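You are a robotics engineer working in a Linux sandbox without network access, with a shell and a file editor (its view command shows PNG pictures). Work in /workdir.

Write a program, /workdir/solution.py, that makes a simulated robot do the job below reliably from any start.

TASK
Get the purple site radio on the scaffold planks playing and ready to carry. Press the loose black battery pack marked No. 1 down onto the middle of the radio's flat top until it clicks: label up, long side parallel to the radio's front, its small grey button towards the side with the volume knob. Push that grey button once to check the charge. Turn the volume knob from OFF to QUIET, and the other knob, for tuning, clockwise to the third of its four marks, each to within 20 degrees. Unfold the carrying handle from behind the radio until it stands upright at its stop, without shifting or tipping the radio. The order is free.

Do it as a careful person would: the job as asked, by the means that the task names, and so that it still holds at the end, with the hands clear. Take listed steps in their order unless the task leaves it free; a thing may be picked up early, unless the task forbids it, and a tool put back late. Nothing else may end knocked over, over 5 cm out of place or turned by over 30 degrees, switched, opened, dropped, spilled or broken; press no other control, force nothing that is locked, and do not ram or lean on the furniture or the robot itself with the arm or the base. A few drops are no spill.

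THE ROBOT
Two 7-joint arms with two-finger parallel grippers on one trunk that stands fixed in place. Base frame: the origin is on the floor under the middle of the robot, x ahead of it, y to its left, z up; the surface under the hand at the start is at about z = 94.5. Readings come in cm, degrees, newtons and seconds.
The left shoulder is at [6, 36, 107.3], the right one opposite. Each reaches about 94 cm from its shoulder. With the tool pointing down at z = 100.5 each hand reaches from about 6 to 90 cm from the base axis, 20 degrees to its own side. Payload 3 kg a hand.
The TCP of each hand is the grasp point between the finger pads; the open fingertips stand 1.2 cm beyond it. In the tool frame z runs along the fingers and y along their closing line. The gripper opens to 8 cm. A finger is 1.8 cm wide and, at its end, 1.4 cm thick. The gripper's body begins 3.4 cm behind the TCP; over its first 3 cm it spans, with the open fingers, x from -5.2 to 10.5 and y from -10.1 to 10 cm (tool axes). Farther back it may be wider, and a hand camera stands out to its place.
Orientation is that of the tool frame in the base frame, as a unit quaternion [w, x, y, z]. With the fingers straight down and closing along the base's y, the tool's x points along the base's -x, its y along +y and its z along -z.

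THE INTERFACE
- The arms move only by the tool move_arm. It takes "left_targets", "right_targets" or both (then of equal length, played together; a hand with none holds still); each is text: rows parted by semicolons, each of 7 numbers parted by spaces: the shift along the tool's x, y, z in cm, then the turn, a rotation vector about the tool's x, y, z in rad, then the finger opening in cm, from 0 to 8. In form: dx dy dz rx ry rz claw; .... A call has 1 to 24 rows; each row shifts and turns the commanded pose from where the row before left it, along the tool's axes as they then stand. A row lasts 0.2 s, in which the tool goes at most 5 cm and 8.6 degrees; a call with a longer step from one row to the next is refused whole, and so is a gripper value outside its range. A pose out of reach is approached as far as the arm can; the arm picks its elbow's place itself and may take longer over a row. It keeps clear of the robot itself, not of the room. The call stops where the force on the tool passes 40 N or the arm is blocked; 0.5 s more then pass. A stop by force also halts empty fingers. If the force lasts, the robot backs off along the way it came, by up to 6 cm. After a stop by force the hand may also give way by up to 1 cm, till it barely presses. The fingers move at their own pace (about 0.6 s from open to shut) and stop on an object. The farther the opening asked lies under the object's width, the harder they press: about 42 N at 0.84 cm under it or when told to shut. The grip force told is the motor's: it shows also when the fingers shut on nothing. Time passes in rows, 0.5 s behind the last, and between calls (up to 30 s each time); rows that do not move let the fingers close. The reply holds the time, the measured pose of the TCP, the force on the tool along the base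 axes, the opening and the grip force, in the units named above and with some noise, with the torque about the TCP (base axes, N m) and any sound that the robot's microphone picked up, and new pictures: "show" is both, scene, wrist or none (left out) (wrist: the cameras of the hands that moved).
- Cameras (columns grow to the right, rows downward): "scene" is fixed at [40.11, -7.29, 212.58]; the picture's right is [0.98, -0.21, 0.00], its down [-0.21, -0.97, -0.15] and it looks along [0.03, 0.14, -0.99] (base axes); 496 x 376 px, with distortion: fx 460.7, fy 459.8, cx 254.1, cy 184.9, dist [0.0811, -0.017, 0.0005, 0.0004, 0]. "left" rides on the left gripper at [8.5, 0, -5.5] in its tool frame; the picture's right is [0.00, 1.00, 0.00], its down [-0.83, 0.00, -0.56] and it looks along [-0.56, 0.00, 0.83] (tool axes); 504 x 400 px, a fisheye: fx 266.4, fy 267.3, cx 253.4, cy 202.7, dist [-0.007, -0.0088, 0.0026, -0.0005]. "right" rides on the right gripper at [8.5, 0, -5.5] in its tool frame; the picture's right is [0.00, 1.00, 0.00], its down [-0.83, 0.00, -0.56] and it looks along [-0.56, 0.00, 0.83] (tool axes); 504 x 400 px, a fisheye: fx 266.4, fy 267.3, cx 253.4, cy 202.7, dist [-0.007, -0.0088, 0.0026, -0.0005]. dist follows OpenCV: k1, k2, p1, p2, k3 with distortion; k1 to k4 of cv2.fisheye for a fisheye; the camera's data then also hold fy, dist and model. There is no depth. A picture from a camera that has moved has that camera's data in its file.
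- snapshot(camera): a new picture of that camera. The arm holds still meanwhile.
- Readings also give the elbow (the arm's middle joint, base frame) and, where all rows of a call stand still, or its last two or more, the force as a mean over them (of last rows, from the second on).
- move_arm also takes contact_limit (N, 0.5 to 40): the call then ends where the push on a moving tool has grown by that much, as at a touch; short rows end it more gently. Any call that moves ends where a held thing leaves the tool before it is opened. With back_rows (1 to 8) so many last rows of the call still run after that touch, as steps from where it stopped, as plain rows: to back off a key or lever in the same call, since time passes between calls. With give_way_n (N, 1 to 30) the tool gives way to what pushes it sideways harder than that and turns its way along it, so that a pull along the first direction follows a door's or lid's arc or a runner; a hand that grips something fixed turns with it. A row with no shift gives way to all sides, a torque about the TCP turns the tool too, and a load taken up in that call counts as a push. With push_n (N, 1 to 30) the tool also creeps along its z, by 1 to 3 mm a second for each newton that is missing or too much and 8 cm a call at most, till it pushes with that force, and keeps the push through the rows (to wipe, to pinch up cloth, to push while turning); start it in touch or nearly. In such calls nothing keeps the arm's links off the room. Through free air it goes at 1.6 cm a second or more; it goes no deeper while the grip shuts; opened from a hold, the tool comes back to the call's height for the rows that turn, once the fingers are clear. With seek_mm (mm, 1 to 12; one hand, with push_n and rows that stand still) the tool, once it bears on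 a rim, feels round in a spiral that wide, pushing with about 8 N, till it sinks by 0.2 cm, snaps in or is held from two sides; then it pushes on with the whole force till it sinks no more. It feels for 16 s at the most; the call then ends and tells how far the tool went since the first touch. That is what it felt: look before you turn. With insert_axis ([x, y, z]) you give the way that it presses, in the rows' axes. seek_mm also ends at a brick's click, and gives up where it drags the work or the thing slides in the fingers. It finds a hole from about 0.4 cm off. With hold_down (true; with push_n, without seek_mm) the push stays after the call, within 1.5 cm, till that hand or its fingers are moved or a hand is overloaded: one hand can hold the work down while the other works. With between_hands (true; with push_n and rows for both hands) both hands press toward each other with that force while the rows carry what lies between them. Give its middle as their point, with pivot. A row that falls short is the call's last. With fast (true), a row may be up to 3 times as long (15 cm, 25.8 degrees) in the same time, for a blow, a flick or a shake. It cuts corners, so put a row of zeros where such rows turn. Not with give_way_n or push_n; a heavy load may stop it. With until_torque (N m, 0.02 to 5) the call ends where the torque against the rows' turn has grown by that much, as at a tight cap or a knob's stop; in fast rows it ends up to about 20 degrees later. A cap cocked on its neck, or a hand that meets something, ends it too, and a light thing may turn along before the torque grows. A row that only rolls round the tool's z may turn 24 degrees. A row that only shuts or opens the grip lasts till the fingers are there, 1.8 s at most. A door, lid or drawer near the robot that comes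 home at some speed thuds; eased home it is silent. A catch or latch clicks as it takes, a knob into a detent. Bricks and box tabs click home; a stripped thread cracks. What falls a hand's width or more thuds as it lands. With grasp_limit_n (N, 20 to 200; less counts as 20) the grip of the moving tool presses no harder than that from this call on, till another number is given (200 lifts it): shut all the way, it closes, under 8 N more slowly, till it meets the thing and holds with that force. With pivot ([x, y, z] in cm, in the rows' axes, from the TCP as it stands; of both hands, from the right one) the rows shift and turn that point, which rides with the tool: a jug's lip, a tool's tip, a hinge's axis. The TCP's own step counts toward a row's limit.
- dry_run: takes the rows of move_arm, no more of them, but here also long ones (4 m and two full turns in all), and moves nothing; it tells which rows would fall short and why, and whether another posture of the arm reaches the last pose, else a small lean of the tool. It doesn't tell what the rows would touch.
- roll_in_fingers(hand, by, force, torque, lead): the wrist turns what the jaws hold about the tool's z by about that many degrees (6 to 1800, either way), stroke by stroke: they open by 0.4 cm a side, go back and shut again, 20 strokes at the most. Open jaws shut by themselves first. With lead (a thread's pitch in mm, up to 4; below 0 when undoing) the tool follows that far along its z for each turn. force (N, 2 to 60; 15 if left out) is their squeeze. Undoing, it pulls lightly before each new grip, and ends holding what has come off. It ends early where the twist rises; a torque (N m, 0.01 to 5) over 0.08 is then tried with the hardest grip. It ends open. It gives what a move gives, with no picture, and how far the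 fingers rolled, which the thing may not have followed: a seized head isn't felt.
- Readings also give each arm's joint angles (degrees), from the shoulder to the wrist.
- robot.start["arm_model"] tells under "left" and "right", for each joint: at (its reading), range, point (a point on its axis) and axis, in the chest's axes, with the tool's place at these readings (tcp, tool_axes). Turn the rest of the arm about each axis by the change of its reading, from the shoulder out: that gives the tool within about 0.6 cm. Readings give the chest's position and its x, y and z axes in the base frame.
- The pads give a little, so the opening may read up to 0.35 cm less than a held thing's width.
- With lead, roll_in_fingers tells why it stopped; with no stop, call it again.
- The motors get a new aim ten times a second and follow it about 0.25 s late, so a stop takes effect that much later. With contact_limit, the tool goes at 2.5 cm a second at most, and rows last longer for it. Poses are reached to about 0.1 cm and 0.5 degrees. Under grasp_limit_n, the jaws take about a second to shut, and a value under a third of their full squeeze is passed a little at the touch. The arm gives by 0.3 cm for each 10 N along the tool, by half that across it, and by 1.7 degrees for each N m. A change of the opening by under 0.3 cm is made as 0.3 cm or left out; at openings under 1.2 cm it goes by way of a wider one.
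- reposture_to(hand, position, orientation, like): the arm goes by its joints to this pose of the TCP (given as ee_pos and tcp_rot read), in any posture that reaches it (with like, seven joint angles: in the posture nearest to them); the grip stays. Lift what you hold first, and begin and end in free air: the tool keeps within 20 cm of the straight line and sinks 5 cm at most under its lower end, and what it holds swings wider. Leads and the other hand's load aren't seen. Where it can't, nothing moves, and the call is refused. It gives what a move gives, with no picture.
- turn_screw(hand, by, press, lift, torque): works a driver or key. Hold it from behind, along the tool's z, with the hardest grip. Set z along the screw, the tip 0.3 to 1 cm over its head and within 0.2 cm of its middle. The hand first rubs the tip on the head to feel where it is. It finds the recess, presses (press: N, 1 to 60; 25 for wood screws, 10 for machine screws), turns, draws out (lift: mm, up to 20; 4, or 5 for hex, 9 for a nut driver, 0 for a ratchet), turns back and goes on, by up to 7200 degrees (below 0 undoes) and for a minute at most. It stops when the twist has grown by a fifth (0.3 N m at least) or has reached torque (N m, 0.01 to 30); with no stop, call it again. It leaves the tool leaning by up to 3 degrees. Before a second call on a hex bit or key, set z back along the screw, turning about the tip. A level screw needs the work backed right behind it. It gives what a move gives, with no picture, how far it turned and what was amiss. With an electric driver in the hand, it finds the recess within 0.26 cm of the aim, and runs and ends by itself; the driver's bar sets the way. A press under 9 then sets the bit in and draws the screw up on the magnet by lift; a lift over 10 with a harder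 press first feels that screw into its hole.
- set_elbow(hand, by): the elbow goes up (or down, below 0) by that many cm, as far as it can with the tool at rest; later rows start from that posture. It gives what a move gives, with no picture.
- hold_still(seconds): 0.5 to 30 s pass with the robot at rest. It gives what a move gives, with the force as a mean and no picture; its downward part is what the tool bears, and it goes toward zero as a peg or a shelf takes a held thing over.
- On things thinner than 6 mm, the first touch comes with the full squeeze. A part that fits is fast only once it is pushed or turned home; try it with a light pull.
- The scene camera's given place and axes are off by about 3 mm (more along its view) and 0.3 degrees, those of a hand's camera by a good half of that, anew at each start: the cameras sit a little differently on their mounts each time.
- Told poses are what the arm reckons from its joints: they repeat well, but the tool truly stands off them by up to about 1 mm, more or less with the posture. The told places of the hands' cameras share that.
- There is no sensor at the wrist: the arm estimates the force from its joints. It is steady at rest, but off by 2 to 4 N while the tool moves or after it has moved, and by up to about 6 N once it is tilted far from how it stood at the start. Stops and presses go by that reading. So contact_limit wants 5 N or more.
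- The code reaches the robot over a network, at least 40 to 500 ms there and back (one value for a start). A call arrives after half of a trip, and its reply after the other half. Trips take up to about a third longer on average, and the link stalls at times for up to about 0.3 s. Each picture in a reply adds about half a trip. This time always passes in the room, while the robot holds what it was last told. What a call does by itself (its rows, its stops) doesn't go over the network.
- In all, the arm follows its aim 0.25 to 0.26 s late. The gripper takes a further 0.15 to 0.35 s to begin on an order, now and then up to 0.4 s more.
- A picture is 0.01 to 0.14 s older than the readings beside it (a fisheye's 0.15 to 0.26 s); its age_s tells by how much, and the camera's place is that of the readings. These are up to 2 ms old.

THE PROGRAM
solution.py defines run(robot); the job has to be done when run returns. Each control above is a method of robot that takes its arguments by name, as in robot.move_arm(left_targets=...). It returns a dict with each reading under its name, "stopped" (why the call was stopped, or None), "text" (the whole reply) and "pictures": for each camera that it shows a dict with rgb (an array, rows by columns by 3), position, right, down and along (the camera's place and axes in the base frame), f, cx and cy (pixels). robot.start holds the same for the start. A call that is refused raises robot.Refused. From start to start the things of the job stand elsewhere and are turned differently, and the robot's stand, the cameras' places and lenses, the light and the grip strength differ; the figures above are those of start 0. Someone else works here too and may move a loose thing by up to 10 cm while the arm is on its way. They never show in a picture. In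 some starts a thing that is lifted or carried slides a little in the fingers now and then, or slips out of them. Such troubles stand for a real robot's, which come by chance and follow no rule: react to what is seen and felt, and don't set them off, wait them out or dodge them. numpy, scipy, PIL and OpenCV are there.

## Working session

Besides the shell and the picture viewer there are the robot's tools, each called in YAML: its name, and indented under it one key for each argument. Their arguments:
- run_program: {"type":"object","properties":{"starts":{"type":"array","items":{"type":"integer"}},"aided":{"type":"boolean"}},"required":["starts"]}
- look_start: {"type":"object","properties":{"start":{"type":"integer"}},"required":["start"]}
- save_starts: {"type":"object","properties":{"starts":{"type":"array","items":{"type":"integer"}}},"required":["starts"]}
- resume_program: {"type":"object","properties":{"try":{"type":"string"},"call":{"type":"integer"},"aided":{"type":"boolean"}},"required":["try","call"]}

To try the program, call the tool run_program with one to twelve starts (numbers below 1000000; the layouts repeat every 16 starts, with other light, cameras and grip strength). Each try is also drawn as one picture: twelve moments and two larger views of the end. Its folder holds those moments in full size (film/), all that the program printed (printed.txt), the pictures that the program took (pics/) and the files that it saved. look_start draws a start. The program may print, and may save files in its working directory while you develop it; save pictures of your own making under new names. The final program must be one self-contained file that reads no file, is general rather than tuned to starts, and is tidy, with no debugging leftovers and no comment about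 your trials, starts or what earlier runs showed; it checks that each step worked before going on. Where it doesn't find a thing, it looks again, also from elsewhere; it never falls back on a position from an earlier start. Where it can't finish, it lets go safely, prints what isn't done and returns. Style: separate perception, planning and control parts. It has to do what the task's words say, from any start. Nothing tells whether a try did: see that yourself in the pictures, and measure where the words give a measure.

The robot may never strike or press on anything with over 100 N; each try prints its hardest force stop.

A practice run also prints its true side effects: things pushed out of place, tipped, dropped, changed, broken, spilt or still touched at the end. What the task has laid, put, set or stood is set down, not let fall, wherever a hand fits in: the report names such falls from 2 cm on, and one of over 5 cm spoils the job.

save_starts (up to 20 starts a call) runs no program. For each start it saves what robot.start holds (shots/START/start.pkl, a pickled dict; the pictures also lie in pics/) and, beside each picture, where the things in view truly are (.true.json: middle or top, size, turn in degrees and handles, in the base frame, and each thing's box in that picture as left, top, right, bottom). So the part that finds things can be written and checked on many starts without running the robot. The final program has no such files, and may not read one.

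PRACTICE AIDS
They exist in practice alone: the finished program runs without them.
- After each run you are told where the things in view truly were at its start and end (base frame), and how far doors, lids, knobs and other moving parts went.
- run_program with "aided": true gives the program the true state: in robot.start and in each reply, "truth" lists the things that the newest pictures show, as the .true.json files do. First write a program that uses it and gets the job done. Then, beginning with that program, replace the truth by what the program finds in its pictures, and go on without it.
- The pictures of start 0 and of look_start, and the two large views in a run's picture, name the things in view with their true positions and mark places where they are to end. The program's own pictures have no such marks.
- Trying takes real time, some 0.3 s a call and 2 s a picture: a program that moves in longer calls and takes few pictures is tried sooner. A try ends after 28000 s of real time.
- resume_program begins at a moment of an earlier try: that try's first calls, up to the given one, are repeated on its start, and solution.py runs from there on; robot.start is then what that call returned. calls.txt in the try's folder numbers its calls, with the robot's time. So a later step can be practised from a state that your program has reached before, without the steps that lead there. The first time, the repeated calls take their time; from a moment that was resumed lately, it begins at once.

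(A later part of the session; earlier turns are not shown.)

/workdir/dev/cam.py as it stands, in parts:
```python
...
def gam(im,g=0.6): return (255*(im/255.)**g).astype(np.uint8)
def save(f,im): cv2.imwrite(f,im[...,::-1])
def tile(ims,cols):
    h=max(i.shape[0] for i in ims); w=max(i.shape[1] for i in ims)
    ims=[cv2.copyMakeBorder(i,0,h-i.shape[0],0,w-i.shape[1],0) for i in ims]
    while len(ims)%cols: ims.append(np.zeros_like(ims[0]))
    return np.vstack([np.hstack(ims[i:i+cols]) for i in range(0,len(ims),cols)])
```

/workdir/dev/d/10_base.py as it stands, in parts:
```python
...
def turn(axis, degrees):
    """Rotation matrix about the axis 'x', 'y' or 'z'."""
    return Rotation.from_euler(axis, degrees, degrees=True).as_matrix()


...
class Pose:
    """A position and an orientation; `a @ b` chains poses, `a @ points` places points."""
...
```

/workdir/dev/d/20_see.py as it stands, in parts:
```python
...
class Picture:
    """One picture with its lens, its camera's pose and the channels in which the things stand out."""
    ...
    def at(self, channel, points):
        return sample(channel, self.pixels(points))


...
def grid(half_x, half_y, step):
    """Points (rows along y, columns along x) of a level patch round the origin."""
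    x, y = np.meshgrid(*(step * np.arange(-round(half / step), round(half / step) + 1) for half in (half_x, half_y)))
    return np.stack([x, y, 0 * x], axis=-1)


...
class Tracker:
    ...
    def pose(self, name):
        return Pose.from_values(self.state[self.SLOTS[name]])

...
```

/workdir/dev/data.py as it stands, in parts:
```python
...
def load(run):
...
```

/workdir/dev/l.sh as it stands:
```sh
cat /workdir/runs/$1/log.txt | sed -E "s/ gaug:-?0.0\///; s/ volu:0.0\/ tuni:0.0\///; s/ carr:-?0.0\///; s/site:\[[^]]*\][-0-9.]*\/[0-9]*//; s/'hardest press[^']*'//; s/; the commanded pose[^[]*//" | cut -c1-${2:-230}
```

run_program:
  starts: [208,209,210,211,212,213,214,215,216,217,220,221]
  aided: true

```text
start 208: the program ran to its end; ended at 192 s after 102 calls; force stops 0; side effects: none; picture: runs/026_start208/film.png
truly, at the start (base frame, cm): site radio middle [54.3, 11.0, 108.3], turned -90.0 degrees; battery gauge button middle [51.0, -13.0, 100.7], slid to -0.0 (shut 0.0, open 0.3); radio volume knob middle [46.2, 16.0, 108.0], turned to 0.0 degrees (shut 0.0, open 180.0); radio tuning knob middle [46.2, 6.0, 108.0], turned to 0.0 degrees (shut 0.0, open 210.0); radio carrying handle middle [73.9, 11.0, 118.8], turned to -0.0 degrees (shut 0.0, open 90.0)
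truly, at the end (base frame, cm): site radio middle [54.3, 11.1, 108.3], turned -90.0 degrees; battery gauge button middle [55.3, 0.6, 127.9], slid to -0.0 (shut 0.0, open 0.3); radio volume knob middle [46.2, 16.1, 108.0], turned to 0.0 degrees (shut 0.0, open 180.0); radio tuning knob middle [46.2, 6.1, 108.0], turned to 0.0 degrees (shut 0.0, open 210.0); radio carrying handle middle [73.9, 11.0, 118.8], turned to -0.0 degrees (shut 0.0, open 90.0); battery pack middle [56.8, 1.3, 124.5], turned 36.0 degrees
truly, parts that move: battery gauge button slides from 0 (shut) to 3 (open) mm: -0 at the start, -0 to -0 on the way, -0 at the end; radio volume knob turns from 0 (shut) to 180 (open) degrees: 0 at the start, 0 to 0 on the way, 0 at the end; radio tuning knob turns from 0 (shut) to 210 (open) degrees: 0 at the start, 0 to 0 on the way, 0 at the end; radio carrying handle turns from 0 (shut) to 90 (open) degrees: -0 at the start, -0 to -0 on the way, -0 at the end; screw gun bit turns from 0 (shut) to 360 (open) degrees: -0.2 at the start, -0.2 to -0.2 on the way, -0.2 at the end; laser pendulum switch turns from 0 (shut) to 60 (open) degrees: -0 at the start, -0 to -0 on the way, -0 at the end; bit case lid turns from 0 (shut) to 120 (open) degrees: -0 at the start, -0 to -0 on the way, -0 at the end
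LANDED [ 10.4 -25.5 -23.3] 35.0 0 [94.5, 100.3]
LANDED [ 1.2 -9.5  3.8] 36.0 8 [120.7, 128.2]

start 209: the program ran to its end; ended at 209 s after 112 calls; force stops 0; side effects: none; picture: runs/026_start209/film.png
truly, at the start (base frame, cm): site radio middle [52.5, 16.0, 108.3], turned -90.0 degrees; battery gauge button middle [46.0, -8.0, 100.7], slid to -0.0 (shut 0.0, open 0.3); radio volume knob middle [44.4, 21.0, 108.0], turned to 0.0 degrees (shut 0.0, open 180.0); radio tuning knob middle [44.4, 11.0, 108.0], turned to 0.0 degrees (shut 0.0, open 210.0); radio carrying handle middle [72.1, 16.0, 118.8], turned to -0.0 degrees (shut 0.0, open 90.0)
truly, at the end (base frame, cm): site radio middle [52.3, 16.1, 108.3], turned -90.0 degrees; battery gauge button middle [47.5, 6.3, 127.5], slid to -0.0 (shut 0.0, open 0.3); radio volume knob middle [44.2, 21.1, 107.8], turned to 0.0 degrees (shut 0.0, open 180.0); radio tuning knob middle [44.2, 11.1, 107.8], turned to 0.0 degrees (shut 0.0, open 210.0); radio carrying handle middle [71.7, 16.0, 119.1], turned to -0.0 degrees (shut 0.0, open 90.0); battery pack middle [49.7, 5.9, 124.3], turned 12.0 degrees
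truly, parts that move: battery gauge button slides from 0 (shut) to 3 (open) mm: -0 at the start, -0 to -0 on the way, -0 at the end; radio volume knob turns from 0 (shut) to 180 (open) degrees: 0 at the start, 0 to 0 on the way, 0 at the end; radio tuning knob turns from 0 (shut) to 210 (open) degrees: 0 at the start, 0 to 0 on the way, 0 at the end; radio carrying handle turns from 0 (shut) to 90 (open) degrees: -0 at the start, -0 to -0 on the way, -0 at the end; screw gun bit turns from 0 (shut) to 360 (open) degrees: -0.2 at the start, -0.2 to -0.2 on the way, -0.2 at the end; laser pendulum switch turns from 0 (shut) to 60 (open) degrees: -0 at the start, -0 to -0 on the way, -0 at the end
LANDED [ -5.9 -25.1 -23.3] 8.0 0 [94.5, 100.3]
LANDED [ -3.9 -10.1   3.6] 12.0 14 [120.5, 128.1]

start 210: the program crashed; ended at 175 s after 96 calls; force stops 1, the hardest at 40 N; side effects: battery tipped; battery was dropped, not set down; picture: runs/026_start210/film.png
truly, at the start (base frame, cm): site radio middle [52.5, 16.0, 108.3], turned -90.0 degrees; battery gauge button middle [46.0, -8.0, 100.7], slid to -0.0 (shut 0.0, open 0.3); radio volume knob middle [44.4, 21.0, 108.0], turned to 0.0 degrees (shut 0.0, open 180.0); radio tuning knob middle [44.4, 11.0, 108.0], turned to 0.0 degrees (shut 0.0, open 210.0); radio carrying handle middle [72.1, 16.0, 118.8], turned to -0.0 degrees (shut 0.0, open 90.0)
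truly, at the end (base frame, cm): site radio middle [52.5, 16.1, 108.3], turned -90.0 degrees; radio volume knob middle [44.4, 21.2, 108.0], turned to 0.0 degrees (shut 0.0, open 180.0); radio tuning knob middle [44.4, 11.2, 108.0], turned to 0.0 degrees (shut 0.0, open 210.0); radio carrying handle middle [72.1, 16.1, 118.8], turned to -0.0 degrees (shut 0.0, open 90.0); screw gun bit middle [28.2, 42.8, 98.2], turned to -0.2 degrees (shut 0.0, open 360.0); battery pack middle [42.1, -16.5, 97.8], turned 44.0 degrees
truly, parts that move: battery gauge button slides from 0 (shut) to 3 (open) mm: -0 at the start, -0 to 3 on the way, 3 at the end; radio volume knob turns from 0 (shut) to 180 (open) degrees: 0 at the start, 0 to 0 on the way, 0 at the end; radio tuning knob turns from 0 (shut) to 210 (open) degrees: 0 at the start, 0 to 0 on the way, 0 at the end; radio carrying handle turns from 0 (shut) to 90 (open) degrees: -0 at the start, -0 to -0 on the way, -0 at the end; screw gun bit turns from 0 (shut) to 360 (open) degrees: -0.2 at the start, -0.2 to -0.2 on the way, -0.2 at the end; laser pendulum switch turns from 0 (shut) to 60 (open) degrees: -0 at the start, -0 to -0 on the way, -0 at the end
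LANDED [ -6.8 -23.6 -23.3] -50.0 0 [94.5, 100.3]
Traceback (most recent call last):
  File "solution.py", line 1038, in run
    try: job.lift_onto_radio(arm, pack)
         ~~~~~~~~~~~~~~~~~~~^^^^^^^^^^^
  File "solution.py", line 755, in lift_onto_radio
    return self.carry(arm, plan_pick(self.radio, pack), plan_put(self.radio, arm))
           ~~~~~~~~~~^^^^^^^^^^^^^^^^^^^^^^^^^^^^^^^^^^^^^^^^^^^^^^^^^^^^^^^^^^^^^
  File "solution.py", line 1026, in drop_carry
    arm.go(arm.pose.raised(4), pace=2)
    ~~~~~~^^^^^^^^^^^^^^^^^^^^^^^^^^^^
  File "solution.py", line 577, in go
    raise Trouble(f"the {self.hand} hand did not get where it was sent ({stopped or 'out of reach'})")
<run_path>.Trouble: the right hand did not get where it was sent (out of reach)

During handling of the above exception, another exception occurred:

Traceback (most recent call last):
  File "solution.py", line 1040, in run
    job.withdraw(); job.dropped = pack.pos
    ~~~~~~~~~~~~^^
  File "solution.py", line 647, in withdraw
    arm.park(self.clear_z)
    ~~~~~~~~^^^^^^^^^^^^^^
  File "solution.py", line 611, in park
    self.travel(self.home, height)
    ~~~~~~~~~~~^^^^^^^^^^^^^^^^^^^
  File "solution.py", line 587, in travel
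    self.go(*way, goal, **options)
    ~~~~~~~^^^^^^^^^^^^^^^^^^^^^^^
  File "solution.py", line 577, in go
    raise Trouble(f"the {self.hand} hand did not get where it was sent ({stopped or 'out of reach'})")
<run_path>.Trouble: the right hand did not get where it was sent (out of reach)

start 211: the program crashed; ended at 61 s after 37 calls; force stops 0; side effects: none; picture: runs/026_start211/film.png
truly, at the start (base frame, cm): site radio middle [55.4, 18.9, 108.3], turned -87.0 degrees; battery gauge button middle [46.0, -8.0, 100.7], slid to -0.0 (shut 0.0, open 0.3); radio volume knob middle [47.0, 23.4, 108.0], turned to 0.0 degrees (shut 0.0, open 180.0); radio tuning knob middle [47.6, 13.4, 108.0], turned to 0.0 degrees (shut 0.0, open 210.0); radio carrying handle middle [75.0, 20.1, 118.8], turned to -0.0 degrees (shut 0.0, open 90.0)
truly, at the end (base frame, cm): site radio middle [55.2, 18.9, 108.3], turned -87.0 degrees; battery gauge button middle [50.2, 10.2, 126.8], slid to -0.0 (shut 0.0, open 0.3); radio volume knob middle [46.8, 23.4, 107.8], turned to 0.0 degrees (shut 0.0, open 180.0); radio tuning knob middle [47.4, 13.4, 107.8], turned to 0.0 degrees (shut 0.0, open 210.0); radio carrying handle middle [74.5, 20.1, 119.1], turned to -0.0 degrees (shut 0.0, open 90.0); battery pack middle [52.2, 11.0, 123.5], turned 22.0 degrees; screw gun bit middle [28.2, 42.8, 98.2], turned to -0.2 degrees (shut 0.0, open 360.0)
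truly, parts that move: battery gauge button slides from 0 (shut) to 3 (open) mm: -0 at the start, -0 to -0 on the way, -0 at the end; radio volume knob turns from 0 (shut) to 180 (open) degrees: 0 at the start, 0 to 0 on the way, 0 at the end; radio tuning knob turns from 0 (shut) to 210 (open) degrees: 0 at the start, 0 to 0 on the way, 0 at the end; radio carrying handle turns from 0 (shut) to 90 (open) degrees: -0 at the start, -0 to -0 on the way, -0 at the end; screw gun bit turns from 0 (shut) to 360 (open) degrees: -0.2 at the start, -0.2 to -0.2 on the way, -0.2 at the end; laser pendulum switch turns from 0 (shut) to 60 (open) degrees: -0 at the start, -0 to -0 on the way, -0 at the end
Traceback (most recent call last):
  File "solution.py", line 1038, in run
    try: job.lift_onto_radio(arm, pack)
         ~~~~~~~~~~~~~~~~~~~^^^^^^^^^^^
  File "solution.py", line 755, in lift_onto_radio
    return self.carry(arm, plan_pick(self.radio, pack), plan_put(self.radio, arm))
           ~~~~~~~~~~^^^^^^^^^^^^^^^^^^^^^^^^^^^^^^^^^^^^^^^^^^^^^^^^^^^^^^^^^^^^^
  File "solution.py", line 1026, in drop_carry
    arm.go(arm.pose.raised(4), pace=2)
    ~~~~~~^^^^^^^^^^^^^^^^^^^^^^^^^^^^
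  File "solution.py", line 577, in go
    raise Trouble(f"the {self.hand} hand did not get where it was sent ({stopped or 'out of reach'})")
<run_path>.Trouble: the right hand did not get where it was sent (out of reach)

During handling of the above exception, another exception occurred:

Traceback (most recent call last):
  File "solution.py", line 1040, in run
    job.withdraw(); job.dropped = pack.pos
    ~~~~~~~~~~~~^^
  File "solution.py", line 647, in withdraw
    arm.park(self.clear_z)
    ~~~~~~~~^^^^^^^^^^^^^^
  File "solution.py", line 611, in park
    self.travel(self.home, height)
    ~~~~~~~~~~~^^^^^^^^^^^^^^^^^^^
  File "solution.py", line 587, in travel
    self.go(*way, goal, **options)
    ~~~~~~~^^^^^^^^^^^^^^^^^^^^^^^
  File "solution.py", line 577, in go
    raise Trouble(f"the {self.hand} hand did not get where it was sent ({stopped or 'out of reach'})")
<run_path>.Trouble: the right hand did not get where it was sent (out of reach)

start 212: the program ran to its end; ended at 304 s after 158 calls; force stops 0; side effects: battery tipped; battery was dropped, not set down; picture: runs/026_start212/film.png
truly, at the start (base frame, cm): site radio middle [56.6, 1.0, 108.3], turned -90.0 degrees; battery gauge button middle [51.0, -23.0, 100.7], slid to -0.0 (shut 0.0, open 0.3); radio volume knob middle [48.5, 6.0, 108.0], turned to 0.0 degrees (shut 0.0, open 180.0); radio tuning knob middle [48.5, -4.0, 108.0], turned to 0.0 degrees (shut 0.0, open 210.0); radio carrying handle middle [76.2, 1.0, 118.8], turned to -0.0 degrees (shut 0.0, open 90.0)
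truly, at the end (base frame, cm): site radio middle [56.7, 1.3, 108.3], turned -91.0 degrees; battery gauge button middle [42.3, -19.1, 98.1], slid to -0.0 (shut 0.0, open 0.3); radio volume knob middle [48.6, 6.4, 108.0], turned to 0.0 degrees (shut 0.0, open 180.0); radio tuning knob middle [48.5, -3.6, 108.0], turned to 0.0 degrees (shut 0.0, open 210.0); radio carrying handle middle [76.3, 1.0, 118.8], turned to -0.0 degrees (shut 0.0, open 90.0); battery pack middle [45.0, -16.4, 98.1], turned -13.0 degrees
truly, parts that move: battery gauge button slides from 0 (shut) to 3 (open) mm: -0 at the start, -0 to -0 on the way, -0 at the end; radio volume knob turns from 0 (shut) to 180 (open) degrees: 0 at the start, 0 to 0 on the way, 0 at the end; radio tuning knob turns from 0 (shut) to 210 (open) degrees: 0 at the start, 0 to 0 on the way, 0 at the end; radio carrying handle turns from 0 (shut) to 90 (open) degrees: -0 at the start, -0 to -0 on the way, -0 at the end; screw gun bit turns from 0 (shut) to 360 (open) degrees: -0.2 at the start, -0.2 to -0.2 on the way, -0.2 at the end; laser pendulum switch turns from 0 (shut) to 60 (open) degrees: -0 at the start, -0 to -0 on the way, -0 at the end
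LANDED [ -7.6 -19.8 -23.3] 16.0 0 [94.5, 100.3]
LANDED [ -3.5 -35.1 -23.3] -65.0 0 [94.5, 100.3]
LANDED [-12.6 -17.7 -22.6] -13.0 90 [94.5, 101.7]

start 213: the program ran to its end; ended at 130 s after 71 calls; force stops 0; side effects: none; picture: runs/026_start213/film.png
truly, at the start (base frame, cm): site radio middle [56.6, 11.3, 108.3], turned -90.0 degrees; battery gauge button middle [46.0, -8.0, 100.7], slid to -0.0 (shut 0.0, open 0.3); radio volume knob middle [48.5, 16.3, 108.0], turned to 0.0 degrees (shut 0.0, open 180.0); radio tuning knob middle [48.5, 6.3, 108.0], turned to 0.0 degrees (shut 0.0, open 210.0); radio carrying handle middle [76.2, 11.3, 118.8], turned to -0.0 degrees (shut 0.0, open 90.0)
truly, at the end (base frame, cm): site radio middle [56.4, 11.3, 108.3], turned -90.0 degrees; battery gauge button middle [50.5, 3.7, 126.8], slid to -0.0 (shut 0.0, open 0.3); radio volume knob middle [48.2, 16.3, 107.8], turned to 0.0 degrees (shut 0.0, open 180.0); radio tuning knob middle [48.2, 6.3, 107.8], turned to 0.0 degrees (shut 0.0, open 210.0); radio carrying handle middle [75.7, 11.3, 119.1], turned to -0.0 degrees (shut 0.0, open 90.0); battery pack middle [52.5, 4.0, 123.5], turned 8.0 degrees
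truly, parts that move: battery gauge button slides from 0 (shut) to 3 (open) mm: -0 at the start, -0 to -0 on the way, -0 at the end; radio volume knob turns from 0 (shut) to 180 (open) degrees: 0 at the start, 0 to 0 on the way, 0 at the end; radio tuning knob turns from 0 (shut) to 210 (open) degrees: 0 at the start, 0 to 0 on the way, 0 at the end; radio carrying handle turns from 0 (shut) to 90 (open) degrees: -0 at the start, -0 to -0 on the way, -0 at the end; screw gun bit turns from 0 (shut) to 360 (open) degrees: -0.2 at the start, -0.2 to -0.2 on the way, -0.2 at the end; laser pendulum switch turns from 0 (shut) to 60 (open) degrees: -0 at the start, -0 to -0 on the way, -0 at the end
LANDED [-5.4 -7.1  2.8] 8.0 1 [120.5, 126.5]

start 214: the program ran to its end; ended at 125 s after 73 calls; force stops 1, the hardest at 40 N; side effects: none; picture: runs/026_start214/film.png
truly, at the start (base frame, cm): site radio middle [51.2, 7.6, 108.3], turned -94.0 degrees; battery gauge button middle [51.0, -13.0, 100.7], slid to -0.0 (shut 0.0, open 0.3); radio volume knob middle [43.4, 13.1, 108.0], turned to 0.0 degrees (shut 0.0, open 180.0); radio tuning knob middle [42.8, 3.1, 108.0], turned to 0.0 degrees (shut 0.0, open 210.0); radio carrying handle middle [70.7, 6.3, 118.8], turned to -0.0 degrees (shut 0.0, open 90.0)
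truly, at the end (base frame, cm): site radio middle [51.2, 7.6, 108.3], turned -94.0 degrees; battery gauge button middle [49.4, 0.6, 126.9], slid to -0.0 (shut 0.0, open 0.3); radio volume knob middle [43.5, 13.1, 108.0], turned to 0.0 degrees (shut 0.0, open 180.0); radio tuning knob middle [42.8, 3.1, 108.0], turned to 0.0 degrees (shut 0.0, open 210.0); radio carrying handle middle [70.8, 6.2, 118.8], turned to -0.0 degrees (shut 0.0, open 90.0); battery pack middle [51.4, 1.1, 123.6], turned 13.0 degrees
truly, parts that move: battery gauge button slides from 0 (shut) to 3 (open) mm: -0 at the start, -0 to -0 on the way, -0 at the end; radio volume knob turns from 0 (shut) to 180 (open) degrees: 0 at the start, 0 to 0 on the way, 0 at the end; radio tuning knob turns from 0 (shut) to 210 (open) degrees: 0 at the start, 0 to 0 on the way, 0 at the end; radio carrying handle turns from 0 (shut) to 90 (open) degrees: -0 at the start, -0 to -0 on the way, -0 at the end; screw gun bit turns from 0 (shut) to 360 (open) degrees: -0.2 at the start, -0.2 to -0.2 on the way, -0.2 at the end; laser pendulum switch turns from 0 (shut) to 60 (open) degrees: -0 at the start, -0 to -0 on the way, -0 at the end
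LANDED [-0.5 -6.4  2.8] 13.0 0 [120.7, 126.5]

start 215: the program ran to its end; ended at 149 s after 76 calls; force stops 0; side effects: battery tipped; picture: runs/026_start215/film.png
truly, at the start (base frame, cm): site radio middle [56.6, 13.4, 108.3], turned -90.0 degrees; battery gauge button middle [46.0, -8.0, 100.7], slid to -0.0 (shut 0.0, open 0.3); radio volume knob middle [48.5, 18.4, 108.0], turned to 0.0 degrees (shut 0.0, open 180.0); radio tuning knob middle [48.5, 8.4, 108.0], turned to 0.0 degrees (shut 0.0, open 210.0); radio carrying handle middle [76.2, 13.4, 118.8], turned to -0.0 degrees (shut 0.0, open 90.0)
truly, at the end (base frame, cm): site radio middle [56.6, 13.4, 108.3], turned -90.0 degrees; radio volume knob middle [48.5, 18.4, 108.0], turned to 0.0 degrees (shut 0.0, open 180.0); radio tuning knob middle [48.5, 8.4, 108.0], turned to 0.0 degrees (shut 0.0, open 210.0); radio carrying handle middle [76.2, 13.4, 118.8], turned to -0.0 degrees (shut 0.0, open 90.0); battery pack middle [38.1, -21.1, 97.8], turned -66.0 degrees; screw gun bit middle [28.2, 42.8, 98.2], turned to -0.2 degrees (shut 0.0, open 360.0)
truly, parts that move: battery gauge button slides from 0 (shut) to 3 (open) mm: -0 at the start, -0 to 3 on the way, 3 at the end; radio volume knob turns from 0 (shut) to 180 (open) degrees: 0 at the start, 0 to 0 on the way, 0 at the end; radio tuning knob turns from 0 (shut) to 210 (open) degrees: 0 at the start, 0 to 0 on the way, 0 at the end; radio carrying handle turns from 0 (shut) to 90 (open) degrees: -0 at the start, -0 to -0 on the way, -0 at the end; screw gun bit turns from 0 (shut) to 360 (open) degrees: -0.2 at the start, -0.2 to -0.2 on the way, -0.2 at the end; laser pendulum switch turns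 from 0 (shut) to 60 (open) degrees: -0 at the start, -0 to -0 on the way, -0 at the end
LANDED [-19.9 -34.6 -22.9] -66.0 176 [94.5, 101.1]

start 216: the program ran to its end; ended at 115 s after 64 calls; force stops 0; side effects: none; picture: runs/026_start216/film.png
truly, at the start (base frame, cm): site radio middle [46.9, -3.8, 108.3], turned -88.0 degrees; battery gauge button middle [46.0, -28.0, 100.7], slid to -0.0 (shut 0.0, open 0.3); radio volume knob middle [38.6, 0.9, 108.0], turned to 0.0 degrees (shut 0.0, open 180.0); radio tuning knob middle [39.0, -9.0, 108.0], turned to 0.0 degrees (shut 0.0, open 210.0); radio carrying handle middle [66.5, -3.1, 118.8], turned to -0.0 degrees (shut 0.0, open 90.0)
truly, at the end (base frame, cm): site radio middle [46.9, -3.8, 108.3], turned -88.0 degrees; battery gauge button middle [45.1, -11.6, 126.9], slid to -0.0 (shut 0.0, open 0.3); radio volume knob middle [38.6, 0.9, 108.0], turned to 0.0 degrees (shut 0.0, open 180.0); radio tuning knob middle [39.0, -9.1, 108.0], turned to 0.0 degrees (shut 0.0, open 210.0); radio carrying handle middle [66.5, -3.0, 118.8], turned to -0.0 degrees (shut 0.0, open 90.0); battery pack middle [47.1, -11.5, 123.6], turned 1.0 degrees
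truly, parts that move: battery gauge button slides from 0 (shut) to 3 (open) mm: -0 at the start, -0 to -0 on the way, -0 at the end; radio volume knob turns from 0 (shut) to 180 (open) degrees: 0 at the start, 0 to 0 on the way, 0 at the end; radio tuning knob turns from 0 (shut) to 210 (open) degrees: 0 at the start, 0 to 0 on the way, 0 at the end; radio carrying handle turns from 0 (shut) to 90 (open) degrees: -0 at the start, -0 to -0 on the way, -0 at the end; laser pendulum switch turns from 0 (shut) to 60 (open) degrees: -0 at the start, -0 to -0 on the way, -0 at the end
LANDED [-1.3 -7.8  2.9] 1.0 0 [120.7, 126.5]

start 217: the program ran to its end; ended at 107 s after 64 calls; force stops 0; side effects: none; picture: runs/026_start217/film.png
truly, at the start (base frame, cm): site radio middle [52.7, 11.0, 108.3], turned -90.0 degrees; battery gauge button middle [51.0, -13.0, 100.7], slid to -0.0 (shut 0.0, open 0.3); radio volume knob middle [44.6, 16.0, 108.0], turned to 0.0 degrees (shut 0.0, open 180.0); radio tuning knob middle [44.6, 6.0, 108.0], turned to 0.0 degrees (shut 0.0, open 210.0); radio carrying handle middle [72.3, 11.0, 118.8], turned to -0.0 degrees (shut 0.0, open 90.0)
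truly, at the end (base frame, cm): site radio middle [52.7, 11.0, 108.3], turned -90.0 degrees; battery gauge button middle [50.6, 0.8, 127.7], slid to -0.0 (shut 0.0, open 0.3); radio volume knob middle [44.6, 16.0, 108.0], turned to 0.0 degrees (shut 0.0, open 180.0); radio tuning knob middle [44.6, 6.0, 108.0], turned to 0.0 degrees (shut 0.0, open 210.0); radio carrying handle middle [72.3, 11.0, 118.8], turned to -0.0 degrees (shut 0.0, open 90.0); battery pack middle [52.6, -0.3, 124.6], turned 0.0 degrees
truly, parts that move: battery gauge button slides from 0 (shut) to 3 (open) mm: -0 at the start, -0 to -0 on the way, -0 at the end; radio volume knob turns from 0 (shut) to 180 (open) degrees: 0 at the start, 0 to 0 on the way, 0 at the end; radio tuning knob turns from 0 (shut) to 210 (open) degrees: 0 at the start, 0 to 0 on the way, 0 at the end; radio carrying handle turns from 0 (shut) to 90 (open) degrees: -0 at the start, -0 to -0 on the way, -0 at the end; screw gun bit turns from 0 (shut) to 360 (open) degrees: -0.2 at the start, -0.2 to -0.2 on the way, -0.2 at the end; laser pendulum switch turns from 0 (shut) to 60 (open) degrees: -0 at the start, -0 to -0 on the way, -0 at the end
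LANDED [ -1.3 -11.3   3.9] 0.0 18 [120.7, 128.5]

start 220: the program ran to its end; ended at 115 s after 63 calls; force stops 0; side effects: battery tipped; picture: runs/026_start220/film.png
truly, at the start (base frame, cm): site radio middle [53.0, 11.0, 108.3], turned -90.0 degrees; battery gauge button middle [46.0, -13.0, 100.7], slid to -0.0 (shut 0.0, open 0.3); radio volume knob middle [44.9, 16.0, 108.0], turned to 0.0 degrees (shut 0.0, open 180.0); radio tuning knob middle [44.9, 6.0, 108.0], turned to 0.0 degrees (shut 0.0, open 210.0); radio carrying handle middle [72.6, 11.0, 118.8], turned to -0.0 degrees (shut 0.0, open 90.0)
truly, at the end (base frame, cm): site radio middle [53.0, 11.0, 108.3], turned -90.0 degrees; radio volume knob middle [44.9, 16.0, 108.0], turned to 0.0 degrees (shut 0.0, open 180.0); radio tuning knob middle [44.9, 6.0, 108.0], turned to 0.0 degrees (shut 0.0, open 210.0); radio carrying handle middle [72.6, 11.0, 118.8], turned to -0.0 degrees (shut 0.0, open 90.0); battery pack middle [51.1, -21.3, 97.8], turned -97.0 degrees; screw gun bit middle [28.2, 37.8, 98.2], turned to -0.2 degrees (shut 0.0, open 360.0); laser pendulum switch middle [78.7, -33.4, 100.9], turned to -0.0 degrees (shut 0.0, open 60.0)
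truly, parts that move: battery gauge button slides from 0 (shut) to 3 (open) mm: -0 at the start, -0 to 3 on the way, 3 at the end; radio volume knob turns from 0 (shut) to 180 (open) degrees: 0 at the start, 0 to 0 on the way, 0 at the end; radio tuning knob turns from 0 (shut) to 210 (open) degrees: 0 at the start, 0 to 0 on the way, 0 at the end; radio carrying handle turns from 0 (shut) to 90 (open) degrees: -0 at the start, -0 to -0 on the way, -0 at the end; screw gun bit turns from 0 (shut) to 360 (open) degrees: -0.2 at the start, -0.2 to -0.2 on the way, -0.2 at the end; screw gun trigger slides from 0 (shut) to 8 (open) mm: -0 at the start, -0 to -0 on the way, -0 at the end; laser pendulum switch turns from 0 (shut) to 60 (open) degrees: -0 at the start, -0 to -0 on the way, -0 at the end
LANDED [ -3.1 -32.2 -22.9] -97.0 176 [94.5, 101.1]

start 221: the program crashed; ended at 121 s after 67 calls; force stops 0; side effects: none; picture: runs/026_start221/film.png
truly, at the start (base frame, cm): site radio middle [61.6, 15.5, 108.3], turned -90.0 degrees; battery gauge button middle [51.0, -3.0, 100.7], slid to -0.0 (shut 0.0, open 0.3); radio volume knob middle [53.5, 20.5, 108.0], turned to 0.0 degrees (shut 0.0, open 180.0); radio tuning knob middle [53.5, 10.5, 108.0], turned to 0.0 degrees (shut 0.0, open 210.0); radio carrying handle middle [81.2, 15.5, 118.8], turned to -0.0 degrees (shut 0.0, open 90.0)
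truly, at the end (base frame, cm): site radio middle [61.7, 15.6, 108.3], turned -90.0 degrees; battery gauge button middle [40.8, -5.3, 101.6], slid to -0.0 (shut 0.0, open 0.3); radio volume knob middle [53.6, 20.6, 108.0], turned to 0.0 degrees (shut 0.0, open 180.0); radio tuning knob middle [53.5, 10.6, 108.0], turned to 0.0 degrees (shut 0.0, open 210.0); radio carrying handle middle [81.2, 15.5, 118.8], turned to -0.0 degrees (shut 0.0, open 90.0); battery pack middle [37.6, -5.3, 99.4], turned -179.0 degrees; screw gun bit middle [33.2, 47.9, 98.2], turned to -0.1 degrees (shut 0.0, open 360.0)
truly, parts that move: battery gauge button slides from 0 (shut) to 3 (open) mm: -0 at the start, -0 to -0 on the way, -0 at the end; radio volume knob turns from 0 (shut) to 180 (open) degrees: 0 at the start, 0 to 0 on the way, 0 at the end; radio tuning knob turns from 0 (shut) to 210 (open) degrees: 0 at the start, 0 to 0 on the way, 0 at the end; radio carrying handle turns from 0 (shut) to 90 (open) degrees: -0 at the start, -0 to -0 on the way, -0 at the end; screw gun bit turns from 0 (shut) to 360 (open) degrees: -0.2 at the start, -0.2 to -0.1 on the way, -0.1 at the end; laser pendulum switch turns from 0 (shut) to 60 (open) degrees: -0 at the start, -0 to -0 on the way, -0 at the end
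Traceback (most recent call last):
  File "solution.py", line 1038, in run
    try: job.lift_onto_radio(arm, pack)
         ~~~~~~~~~~~~~~~~~~~^^^^^^^^^^^
  File "solution.py", line 755, in lift_onto_radio
    return self.carry(arm, plan_pick(self.radio, pack), plan_put(self.radio, arm))
           ~~~~~~~~~~^^^^^^^^^^^^^^^^^^^^^^^^^^^^^^^^^^^^^^^^^^^^^^^^^^^^^^^^^^^^^
  File "solution.py", line 1026, in drop_carry
    arm.go(arm.pose.raised(4), pace=2)
    ~~~~~~^^^^^^^^^^^^^^^^^^^^^^^^^^^^
  File "solution.py", line 577, in go
    raise Trouble(f"the {self.hand} hand did not get where it was sent ({stopped or 'out of reach'})")
<run_path>.Trouble: the right hand did not get where it was sent (out of reach)

During handling of the above exception, another exception occurred:

Traceback (most recent call last):
  File "solution.py", line 1040, in run
    job.withdraw(); job.dropped = pack.pos
    ~~~~~~~~~~~~^^
  File "solution.py", line 647, in withdraw
    arm.park(self.clear_z)
    ~~~~~~~~^^^^^^^^^^^^^^
  File "solution.py", line 611, in park
    self.travel(self.home, height)
    ~~~~~~~~~~~^^^^^^^^^^^^^^^^^^^
  File "solution.py", line 587, in travel
    self.go(*way, goal, **options)
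    ~~~~~~~^^^^^^^^^^^^^^^^^^^^^^^
  File "solution.py", line 577, in go
    raise Trouble(f"the {self.hand} hand did not get where it was sent ({stopped or 'out of reach'})")
<run_path>.Trouble: the right hand did not get where it was sent (out of reach)
```

```bash
cd /workdir; for s in 208 209 210 212 215 217 220 221; do echo $s $(ls runs/026_start$s/*.pkl | tail -6 | xargs -n1 basename | sed 's/.pkl//'); done; sh dev/l.sh 026_start211 220 | tail -12; sh dev/l.sh 026_start210 220 | grep -B4 -A2 "force on"; cat > dev/last.py <<'E'
import sys,pickle,glob
from cam import *
out,sc,cols=sys.argv[1],float(sys.argv[2]),int(sys.argv[3]); ims=[]
for a in sys.argv[4:]:
    run,idx=a.split(':'); fs=sorted(glob.glob(f'/workdir/runs/{run}/*.pkl'))
    ims+=[gam(pickle.load(open(fs[int(i)],'rb'))['pic']['rgb'],0.75) for i in idx.split(',')]
save(out,cv2.resize(tile(ims,cols),None,fx=sc,fy=sc,interpolation=cv2.INTER_CUBIC))
E
cd dev; python last.py /tmp/a.png 1.0 3 026_start212:-6,-3,-1 026_start215:-6,-3,-1 026_start220:-6,-3,-1 026_start217:-6,-3,-1
```

```text
208 17_run_scene 18_run_right 19_run_left 20_run_left 21_run_left 22_run_left
209 18_run_scene 19_run_right 20_run_left 21_run_left 22_run_left 23_run_left
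210 12_surveyradio_left 13_searchpictures_scene 14_seepack_right 15_seepack_right 16_seepack_right 17_seepack_right
212 28_run_scene 29_run_right 30_run_right 31_run_right 32_run_right 33_run_right
215 09_run_scene 10_run_right 11_run_right 12_run_right 13_run_right 14_run_right
217 08_run_scene 09_run_right 10_run_left 11_run_left 12_run_left 13_run_left
220 08_run_scene 09_run_right 10_run_right 11_run_right 12_run_right 13_run_right
221 04_seepack_right 05_seepack_right 06_seepack_right 07_seepack_right 08_seepack_right 09_seepack_right
#29 r 1 {'grasp_limit_n': 200} > 48.1 [48.0, -8.06, 98.56] F [0.7, 0.5, -1.2] w 7.2 q [56, -4, -21, 139, -12, 37, 44]  
#30 r 4  > 49.5 [47.99, -8.02, 101.6] F [-0.2, -1.3, -7.8] w 7.2 q [60, -8, -25, 138, -14, 42, 44]  
#31 r 9  > 52.0 [47.98, -8.14, 128.17] F [-0.2, -1.5, -6.3] w 7.2 q [60, -15, -20, 105, -12, 82, 41]  
#32 r 8  > 55.0 [55.52, 12.28, 128.22] F [-2.1, -1.9, 0.0] w 8.0 q [59, 29, -21, 49, 4, 96, 41]  
DROP -12.2 5 8 -26.5
#33 r 3  > 57.1 [55.35, 12.25, 130.67] F [-0.5, -0.7, -0.2] w 8.0 q [54, 38, -20, 31, 6, 106, 41]  ['right hand out of reach, approached as far as the arm can: row 3 (row 3: the arm is stretched; short by 1.5 cm and 0.0 
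#34 r 1  > 57.9 [55.39, 12.23, 130.78] F [-0.3, 0.2, -0.6] w 8.0 q [53, 39, -20, 28, 6, 107, 41]  ['right hand out of reach, approached as far as the arm can: row 1 (row 1: the arm is stretched; short by 1.5 cm and 0.0 d
#35 r 1  > 58.8 [55.32, 12.14, 130.88] F [-0.5, 0.7, -1.5] w 8.0 q [53, 39, -20, 27, 6, 107, 41]  ['right hand out of reach, approached as far as the arm can: row 1 (row 1: the arm is stretched; short by 1.4 cm and 0.0 d
TROUBLE the right hand did not get where it was sent (out of reach)
#36 r 3  > 59.7 [55.2, 12.09, 131.09] F [0.2, 0.2, -1.5] w 8.0 q [53, 39, -19, 27, 6, 108, 41]  ['right hand out of reach, approached as far as the arm can: row 1 (row 1: the arm is stretched; short by 0.8 cm and 0.0 deg
#37 r 16  > 60.6 [55.17, 12.07, 131.18] F [-0.4, -0.1, -0.9] w 8.0 q [53, 39, -19, 27, 6, 108, 41]  ['right hand out of reach, approached as far as the arm can: row 1 (row 1: the arm is stretched; short by 3.0 cm and 0.0
TROUBLE the right hand did not get where it was sent (out of reach)
    spot_pack 0.83 <[ 48.02  -7.9  100.32] -2.0>
    locate <[ 48.04  -7.97 100.3 ] -0.3>
#27 r 19 {'contact_limit': 6} > 47.6 [48.07, -6.92, 102.45] F [-2.0, 0.7, 1.0] w 7.0 q [95, -18, -64, 140, 10, 35, -67]  
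#28 r 12 {'contact_limit': 6} > 49.7 [48.15, -6.88, 101.78] F [-0.6, 0.5, 2.7] w 7.0 q [96, -17, -65, 140, 11, 34, -68] stopped in row 7 (right hand): CONTACT much as was a 
#29 r 4 {'push_n': 11} > 51.0 [48.21, -6.89, 101.78] F [-2.7, -1.6, 4.5] w 6.97 q [97, -16, -66, 140, 11, 35, -68] stopped in row 4 (right hand): the force on the tool passed its limit at 40 N (t 
#30 r 6 {'push_n': 11} > 52.8 [48.36, -8.73, 101.78] F [-0.5, 3.1, 19.9] w 6.97 q [94, -19, -65, 141, 9, 35, -69]  
#31 r 5  > 54.4 [48.17, -8.84, 106.92] F [-1.4, 1.1, 0.6] w 7.0 q [86, -23, -56, 138, 4, 42, -63]  
```

View /tmp/a.png

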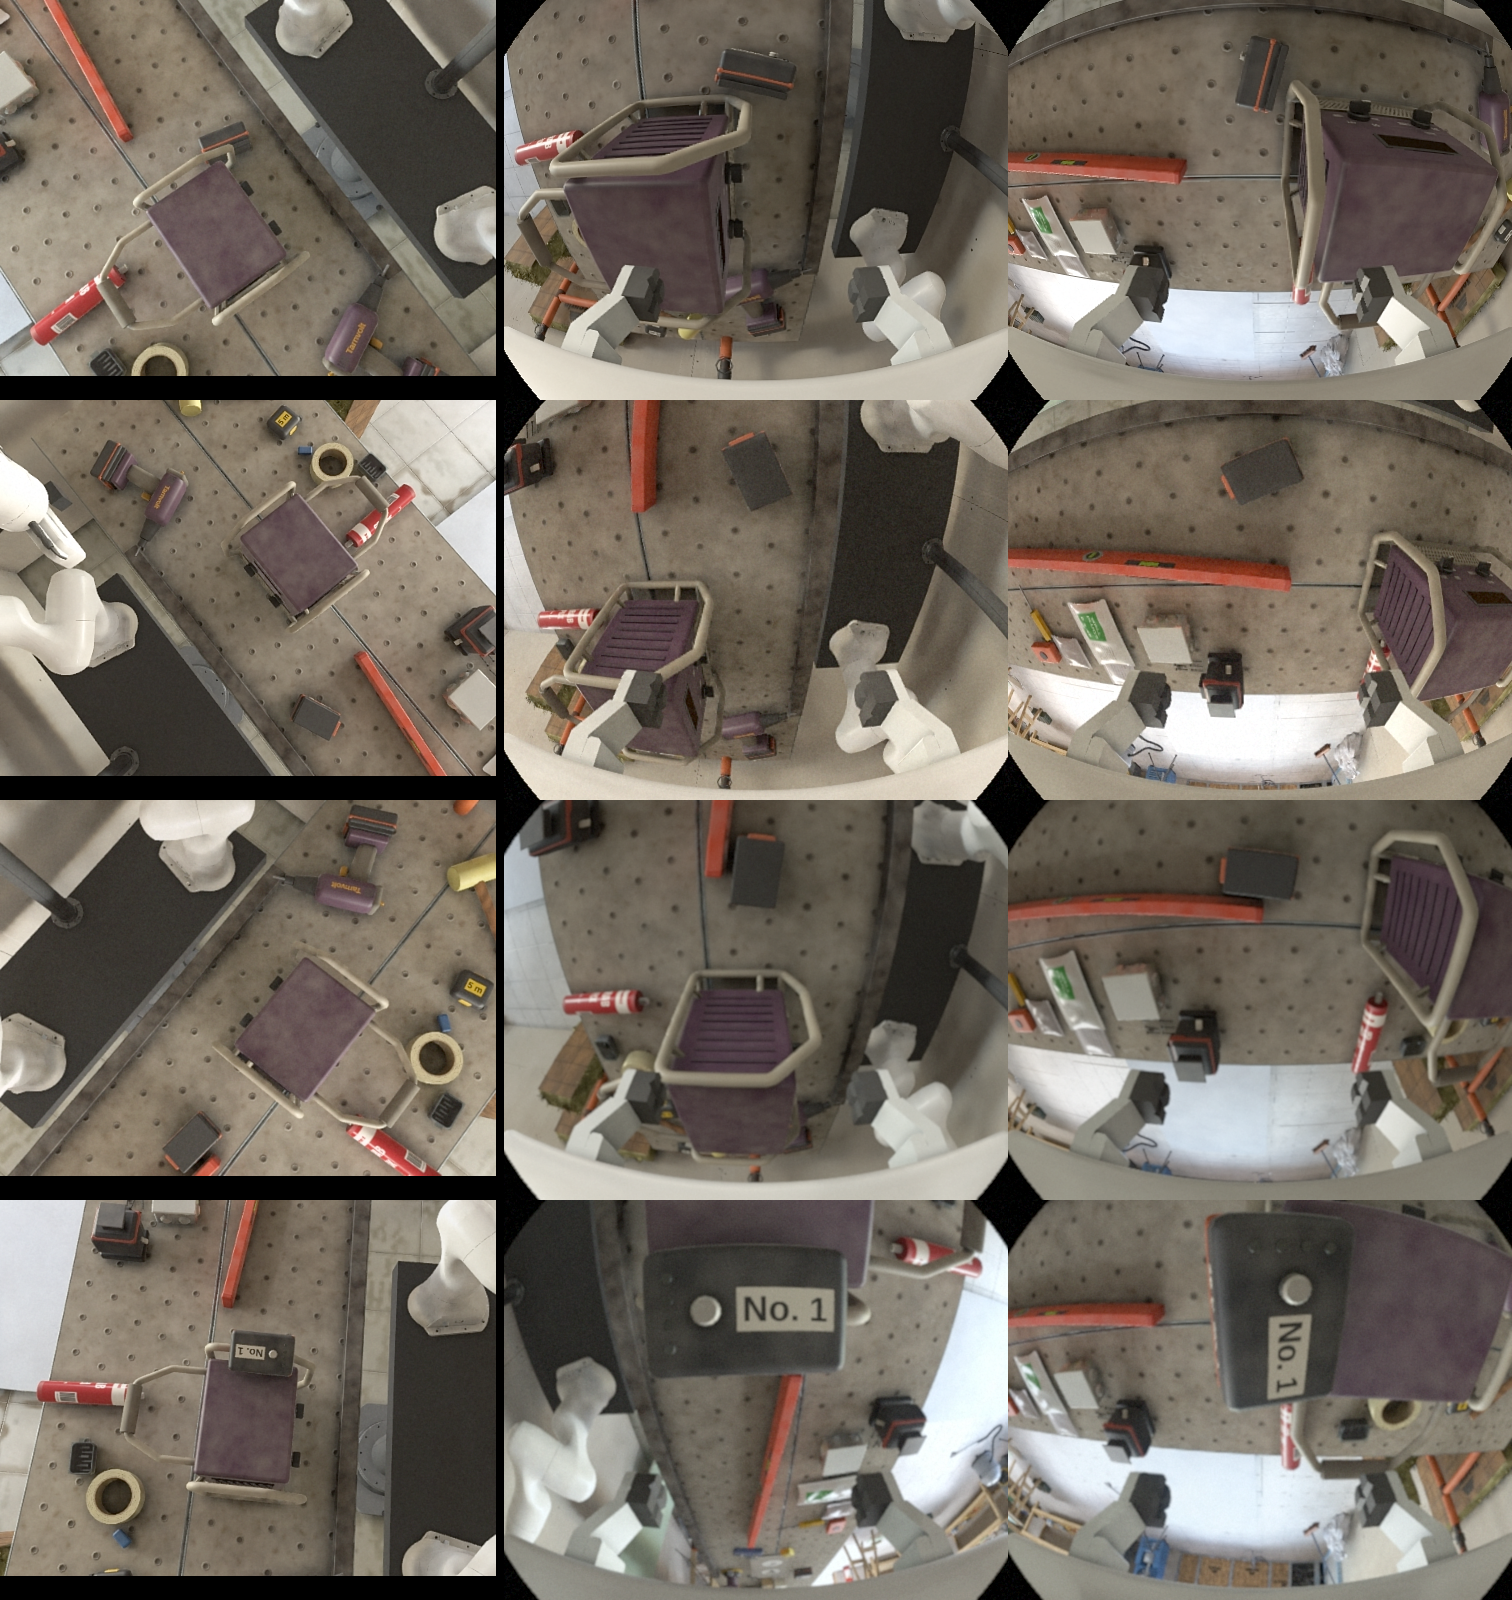

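```bash
cd /workdir/dev; cat > t20.py <<'E'
import pickle,glob,numpy as np,cv2
exec(open('d/10_base.py').read()+open('d/20_see.py').read())
from cam import gam,save,tile
# anything displaced?
for run in sorted(glob.glob('../runs/02[2-6]_*')):
    first={}; moved={}
    for f in sorted(glob.glob(run+'/*.pkl')):
        for t in pickle.load(open(f,'rb'))['truth'] or []:
            if 'size' not in t or (t['name']=='battery pack'): continue
            c=np.array(t['centre']); first.setdefault(t['name'],c)
            d=np.linalg.norm(c-first[t['name']])
            if d>0.6 and d<15: moved[t['name']]=round(d,1)
    packs=[tuple(t['centre']) for f in sorted(glob.glob(run+'/*.pkl'))[:7] for t in pickle.load(open(f,'rb'))['truth'] or [] if t['name']=='battery pack' and t['centre'][1]<30]
    if moved or len(set(packs))>1: print(run,moved,list(dict.fromkeys(packs)))
ims=[]
for run,idx,h in (('026_start212',(-4,-2,-1),7.2),('024_start104',(-7,),7.2),('026_start215',(-4,-2),6.3),('026_start220',(-4,-2),6.3)):
    fs=sorted(glob.glob(f'../runs/{run}/*.pkl'))
    for i in idx:
        d=pickle.load(open(fs[i],'rb')); t=[t for t in d['truth'] if t['name']=='battery pack' and t['centre'][1]<30][0]
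        p=Picture('right',d['pic']); pose=Pose([*t['centre'][:2],94.5+h],turn('z',t['yaw']))
        im=p.at(np.float32(d['pic']['rgb']),pose@grid(8,6,0.04)).astype(np.uint8); im=gam(im,0.7).copy()
        for k in range(-8,9): cv2.line(im,(200+25*k,146),(200+25*k,154),(0,255,0),1); cv2.line(im,(196,150+25*k),(204,150+25*k),(0,255,0),1)
        ims.append(im); print(run,i,t['centre'],t['yaw'],t['tilt'],t['size'])
save('/tmp/a.png',tile(ims,4))
E
python t20.py
```

```text
../runs/022_start100 {'driver bit': np.float64(1.3)} [(53.0, -23.0, 97.4), (53.1, -24.8, 97.4)]
../runs/022_start102 {'driver bit': np.float64(1.2)} [(53.0, -13.0, 97.4), (52.6, -18.6, 97.4)]
../runs/022_start103 {'driver bit': np.float64(1.3)} [(48.0, -8.0, 97.4), (48.1, -12.3, 97.4)]
../runs/022_start105 {} [(53.0, -13.0, 97.4), (53.1, -14.8, 97.4)]
../runs/022_start106 {} [(48.0, -3.0, 97.4), (47.8, -8.6, 97.4)]
../runs/022_start107 {} [(48.0, -18.0, 97.4), (48.0, -18.0, 101.4)]
../runs/022_start108 {} [(48.0, -13.0, 97.4), (48.1, -14.8, 97.4)]
../runs/022_start110 {} [(48.0, -18.0, 97.4), (48.0, -17.9, 101.4)]
../runs/022_start96 {'driver bit': np.float64(1.3)} [(53.0, -13.0, 97.4), (53.2, -14.9, 97.4)]
../runs/022_start97 {} [(48.0, -8.0, 97.4), (48.2, -9.8, 97.4)]
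../runs/022_start99 {} [(48.0, -8.0, 97.4), (48.0, -7.9, 101.4)]
../runs/025_start201 {'driver bit': np.float64(5.1)} [(53.0, -13.0, 97.4)]
../runs/025_start202 {'drywall screw': np.float64(1.9)} [(48.0, -3.0, 97.4)]
../runs/025_start205 {'drywall screw': np.float64(1.9), 'driver bit': np.float64(5.1)} [(53.0, -3.0, 97.4)]
../runs/025_start206 {'driver bit': np.float64(5.1)} [(48.0, -18.0, 97.4)]
../runs/026_start208 {'drywall screw': np.float64(3.8), 'driver bit': np.float64(1.2)} [(53.0, -13.0, 97.4)]
026_start212 -4 [45.0, -16.4, 98.1] -13.0 90 [11.2, 7.2, 5.8]
026_start212 -2 [45.0, -16.4, 98.1] -13.0 90 [11.2, 7.2, 5.8]
026_start212 -1 [45.0, -16.4, 98.1] -13.0 90 [11.2, 7.2, 5.8]
024_start104 -7 [47.7, -28.1, 98.1] 3.0 90 [11.2, 7.2, 5.8]
026_start215 -4 [38.1, -21.1, 97.8] -66.0 176 [11.2, 7.2, 5.8]
026_start215 -2 [38.1, -21.1, 97.8] -66.0 176 [11.2, 7.2, 5.8]
026_start220 -4 [51.1, -21.3, 97.8] -97.0 176 [11.2, 7.2, 5.8]
026_start220 -2 [51.1, -21.3, 97.8] -97.0 176 [11.2, 7.2, 5.8]
```

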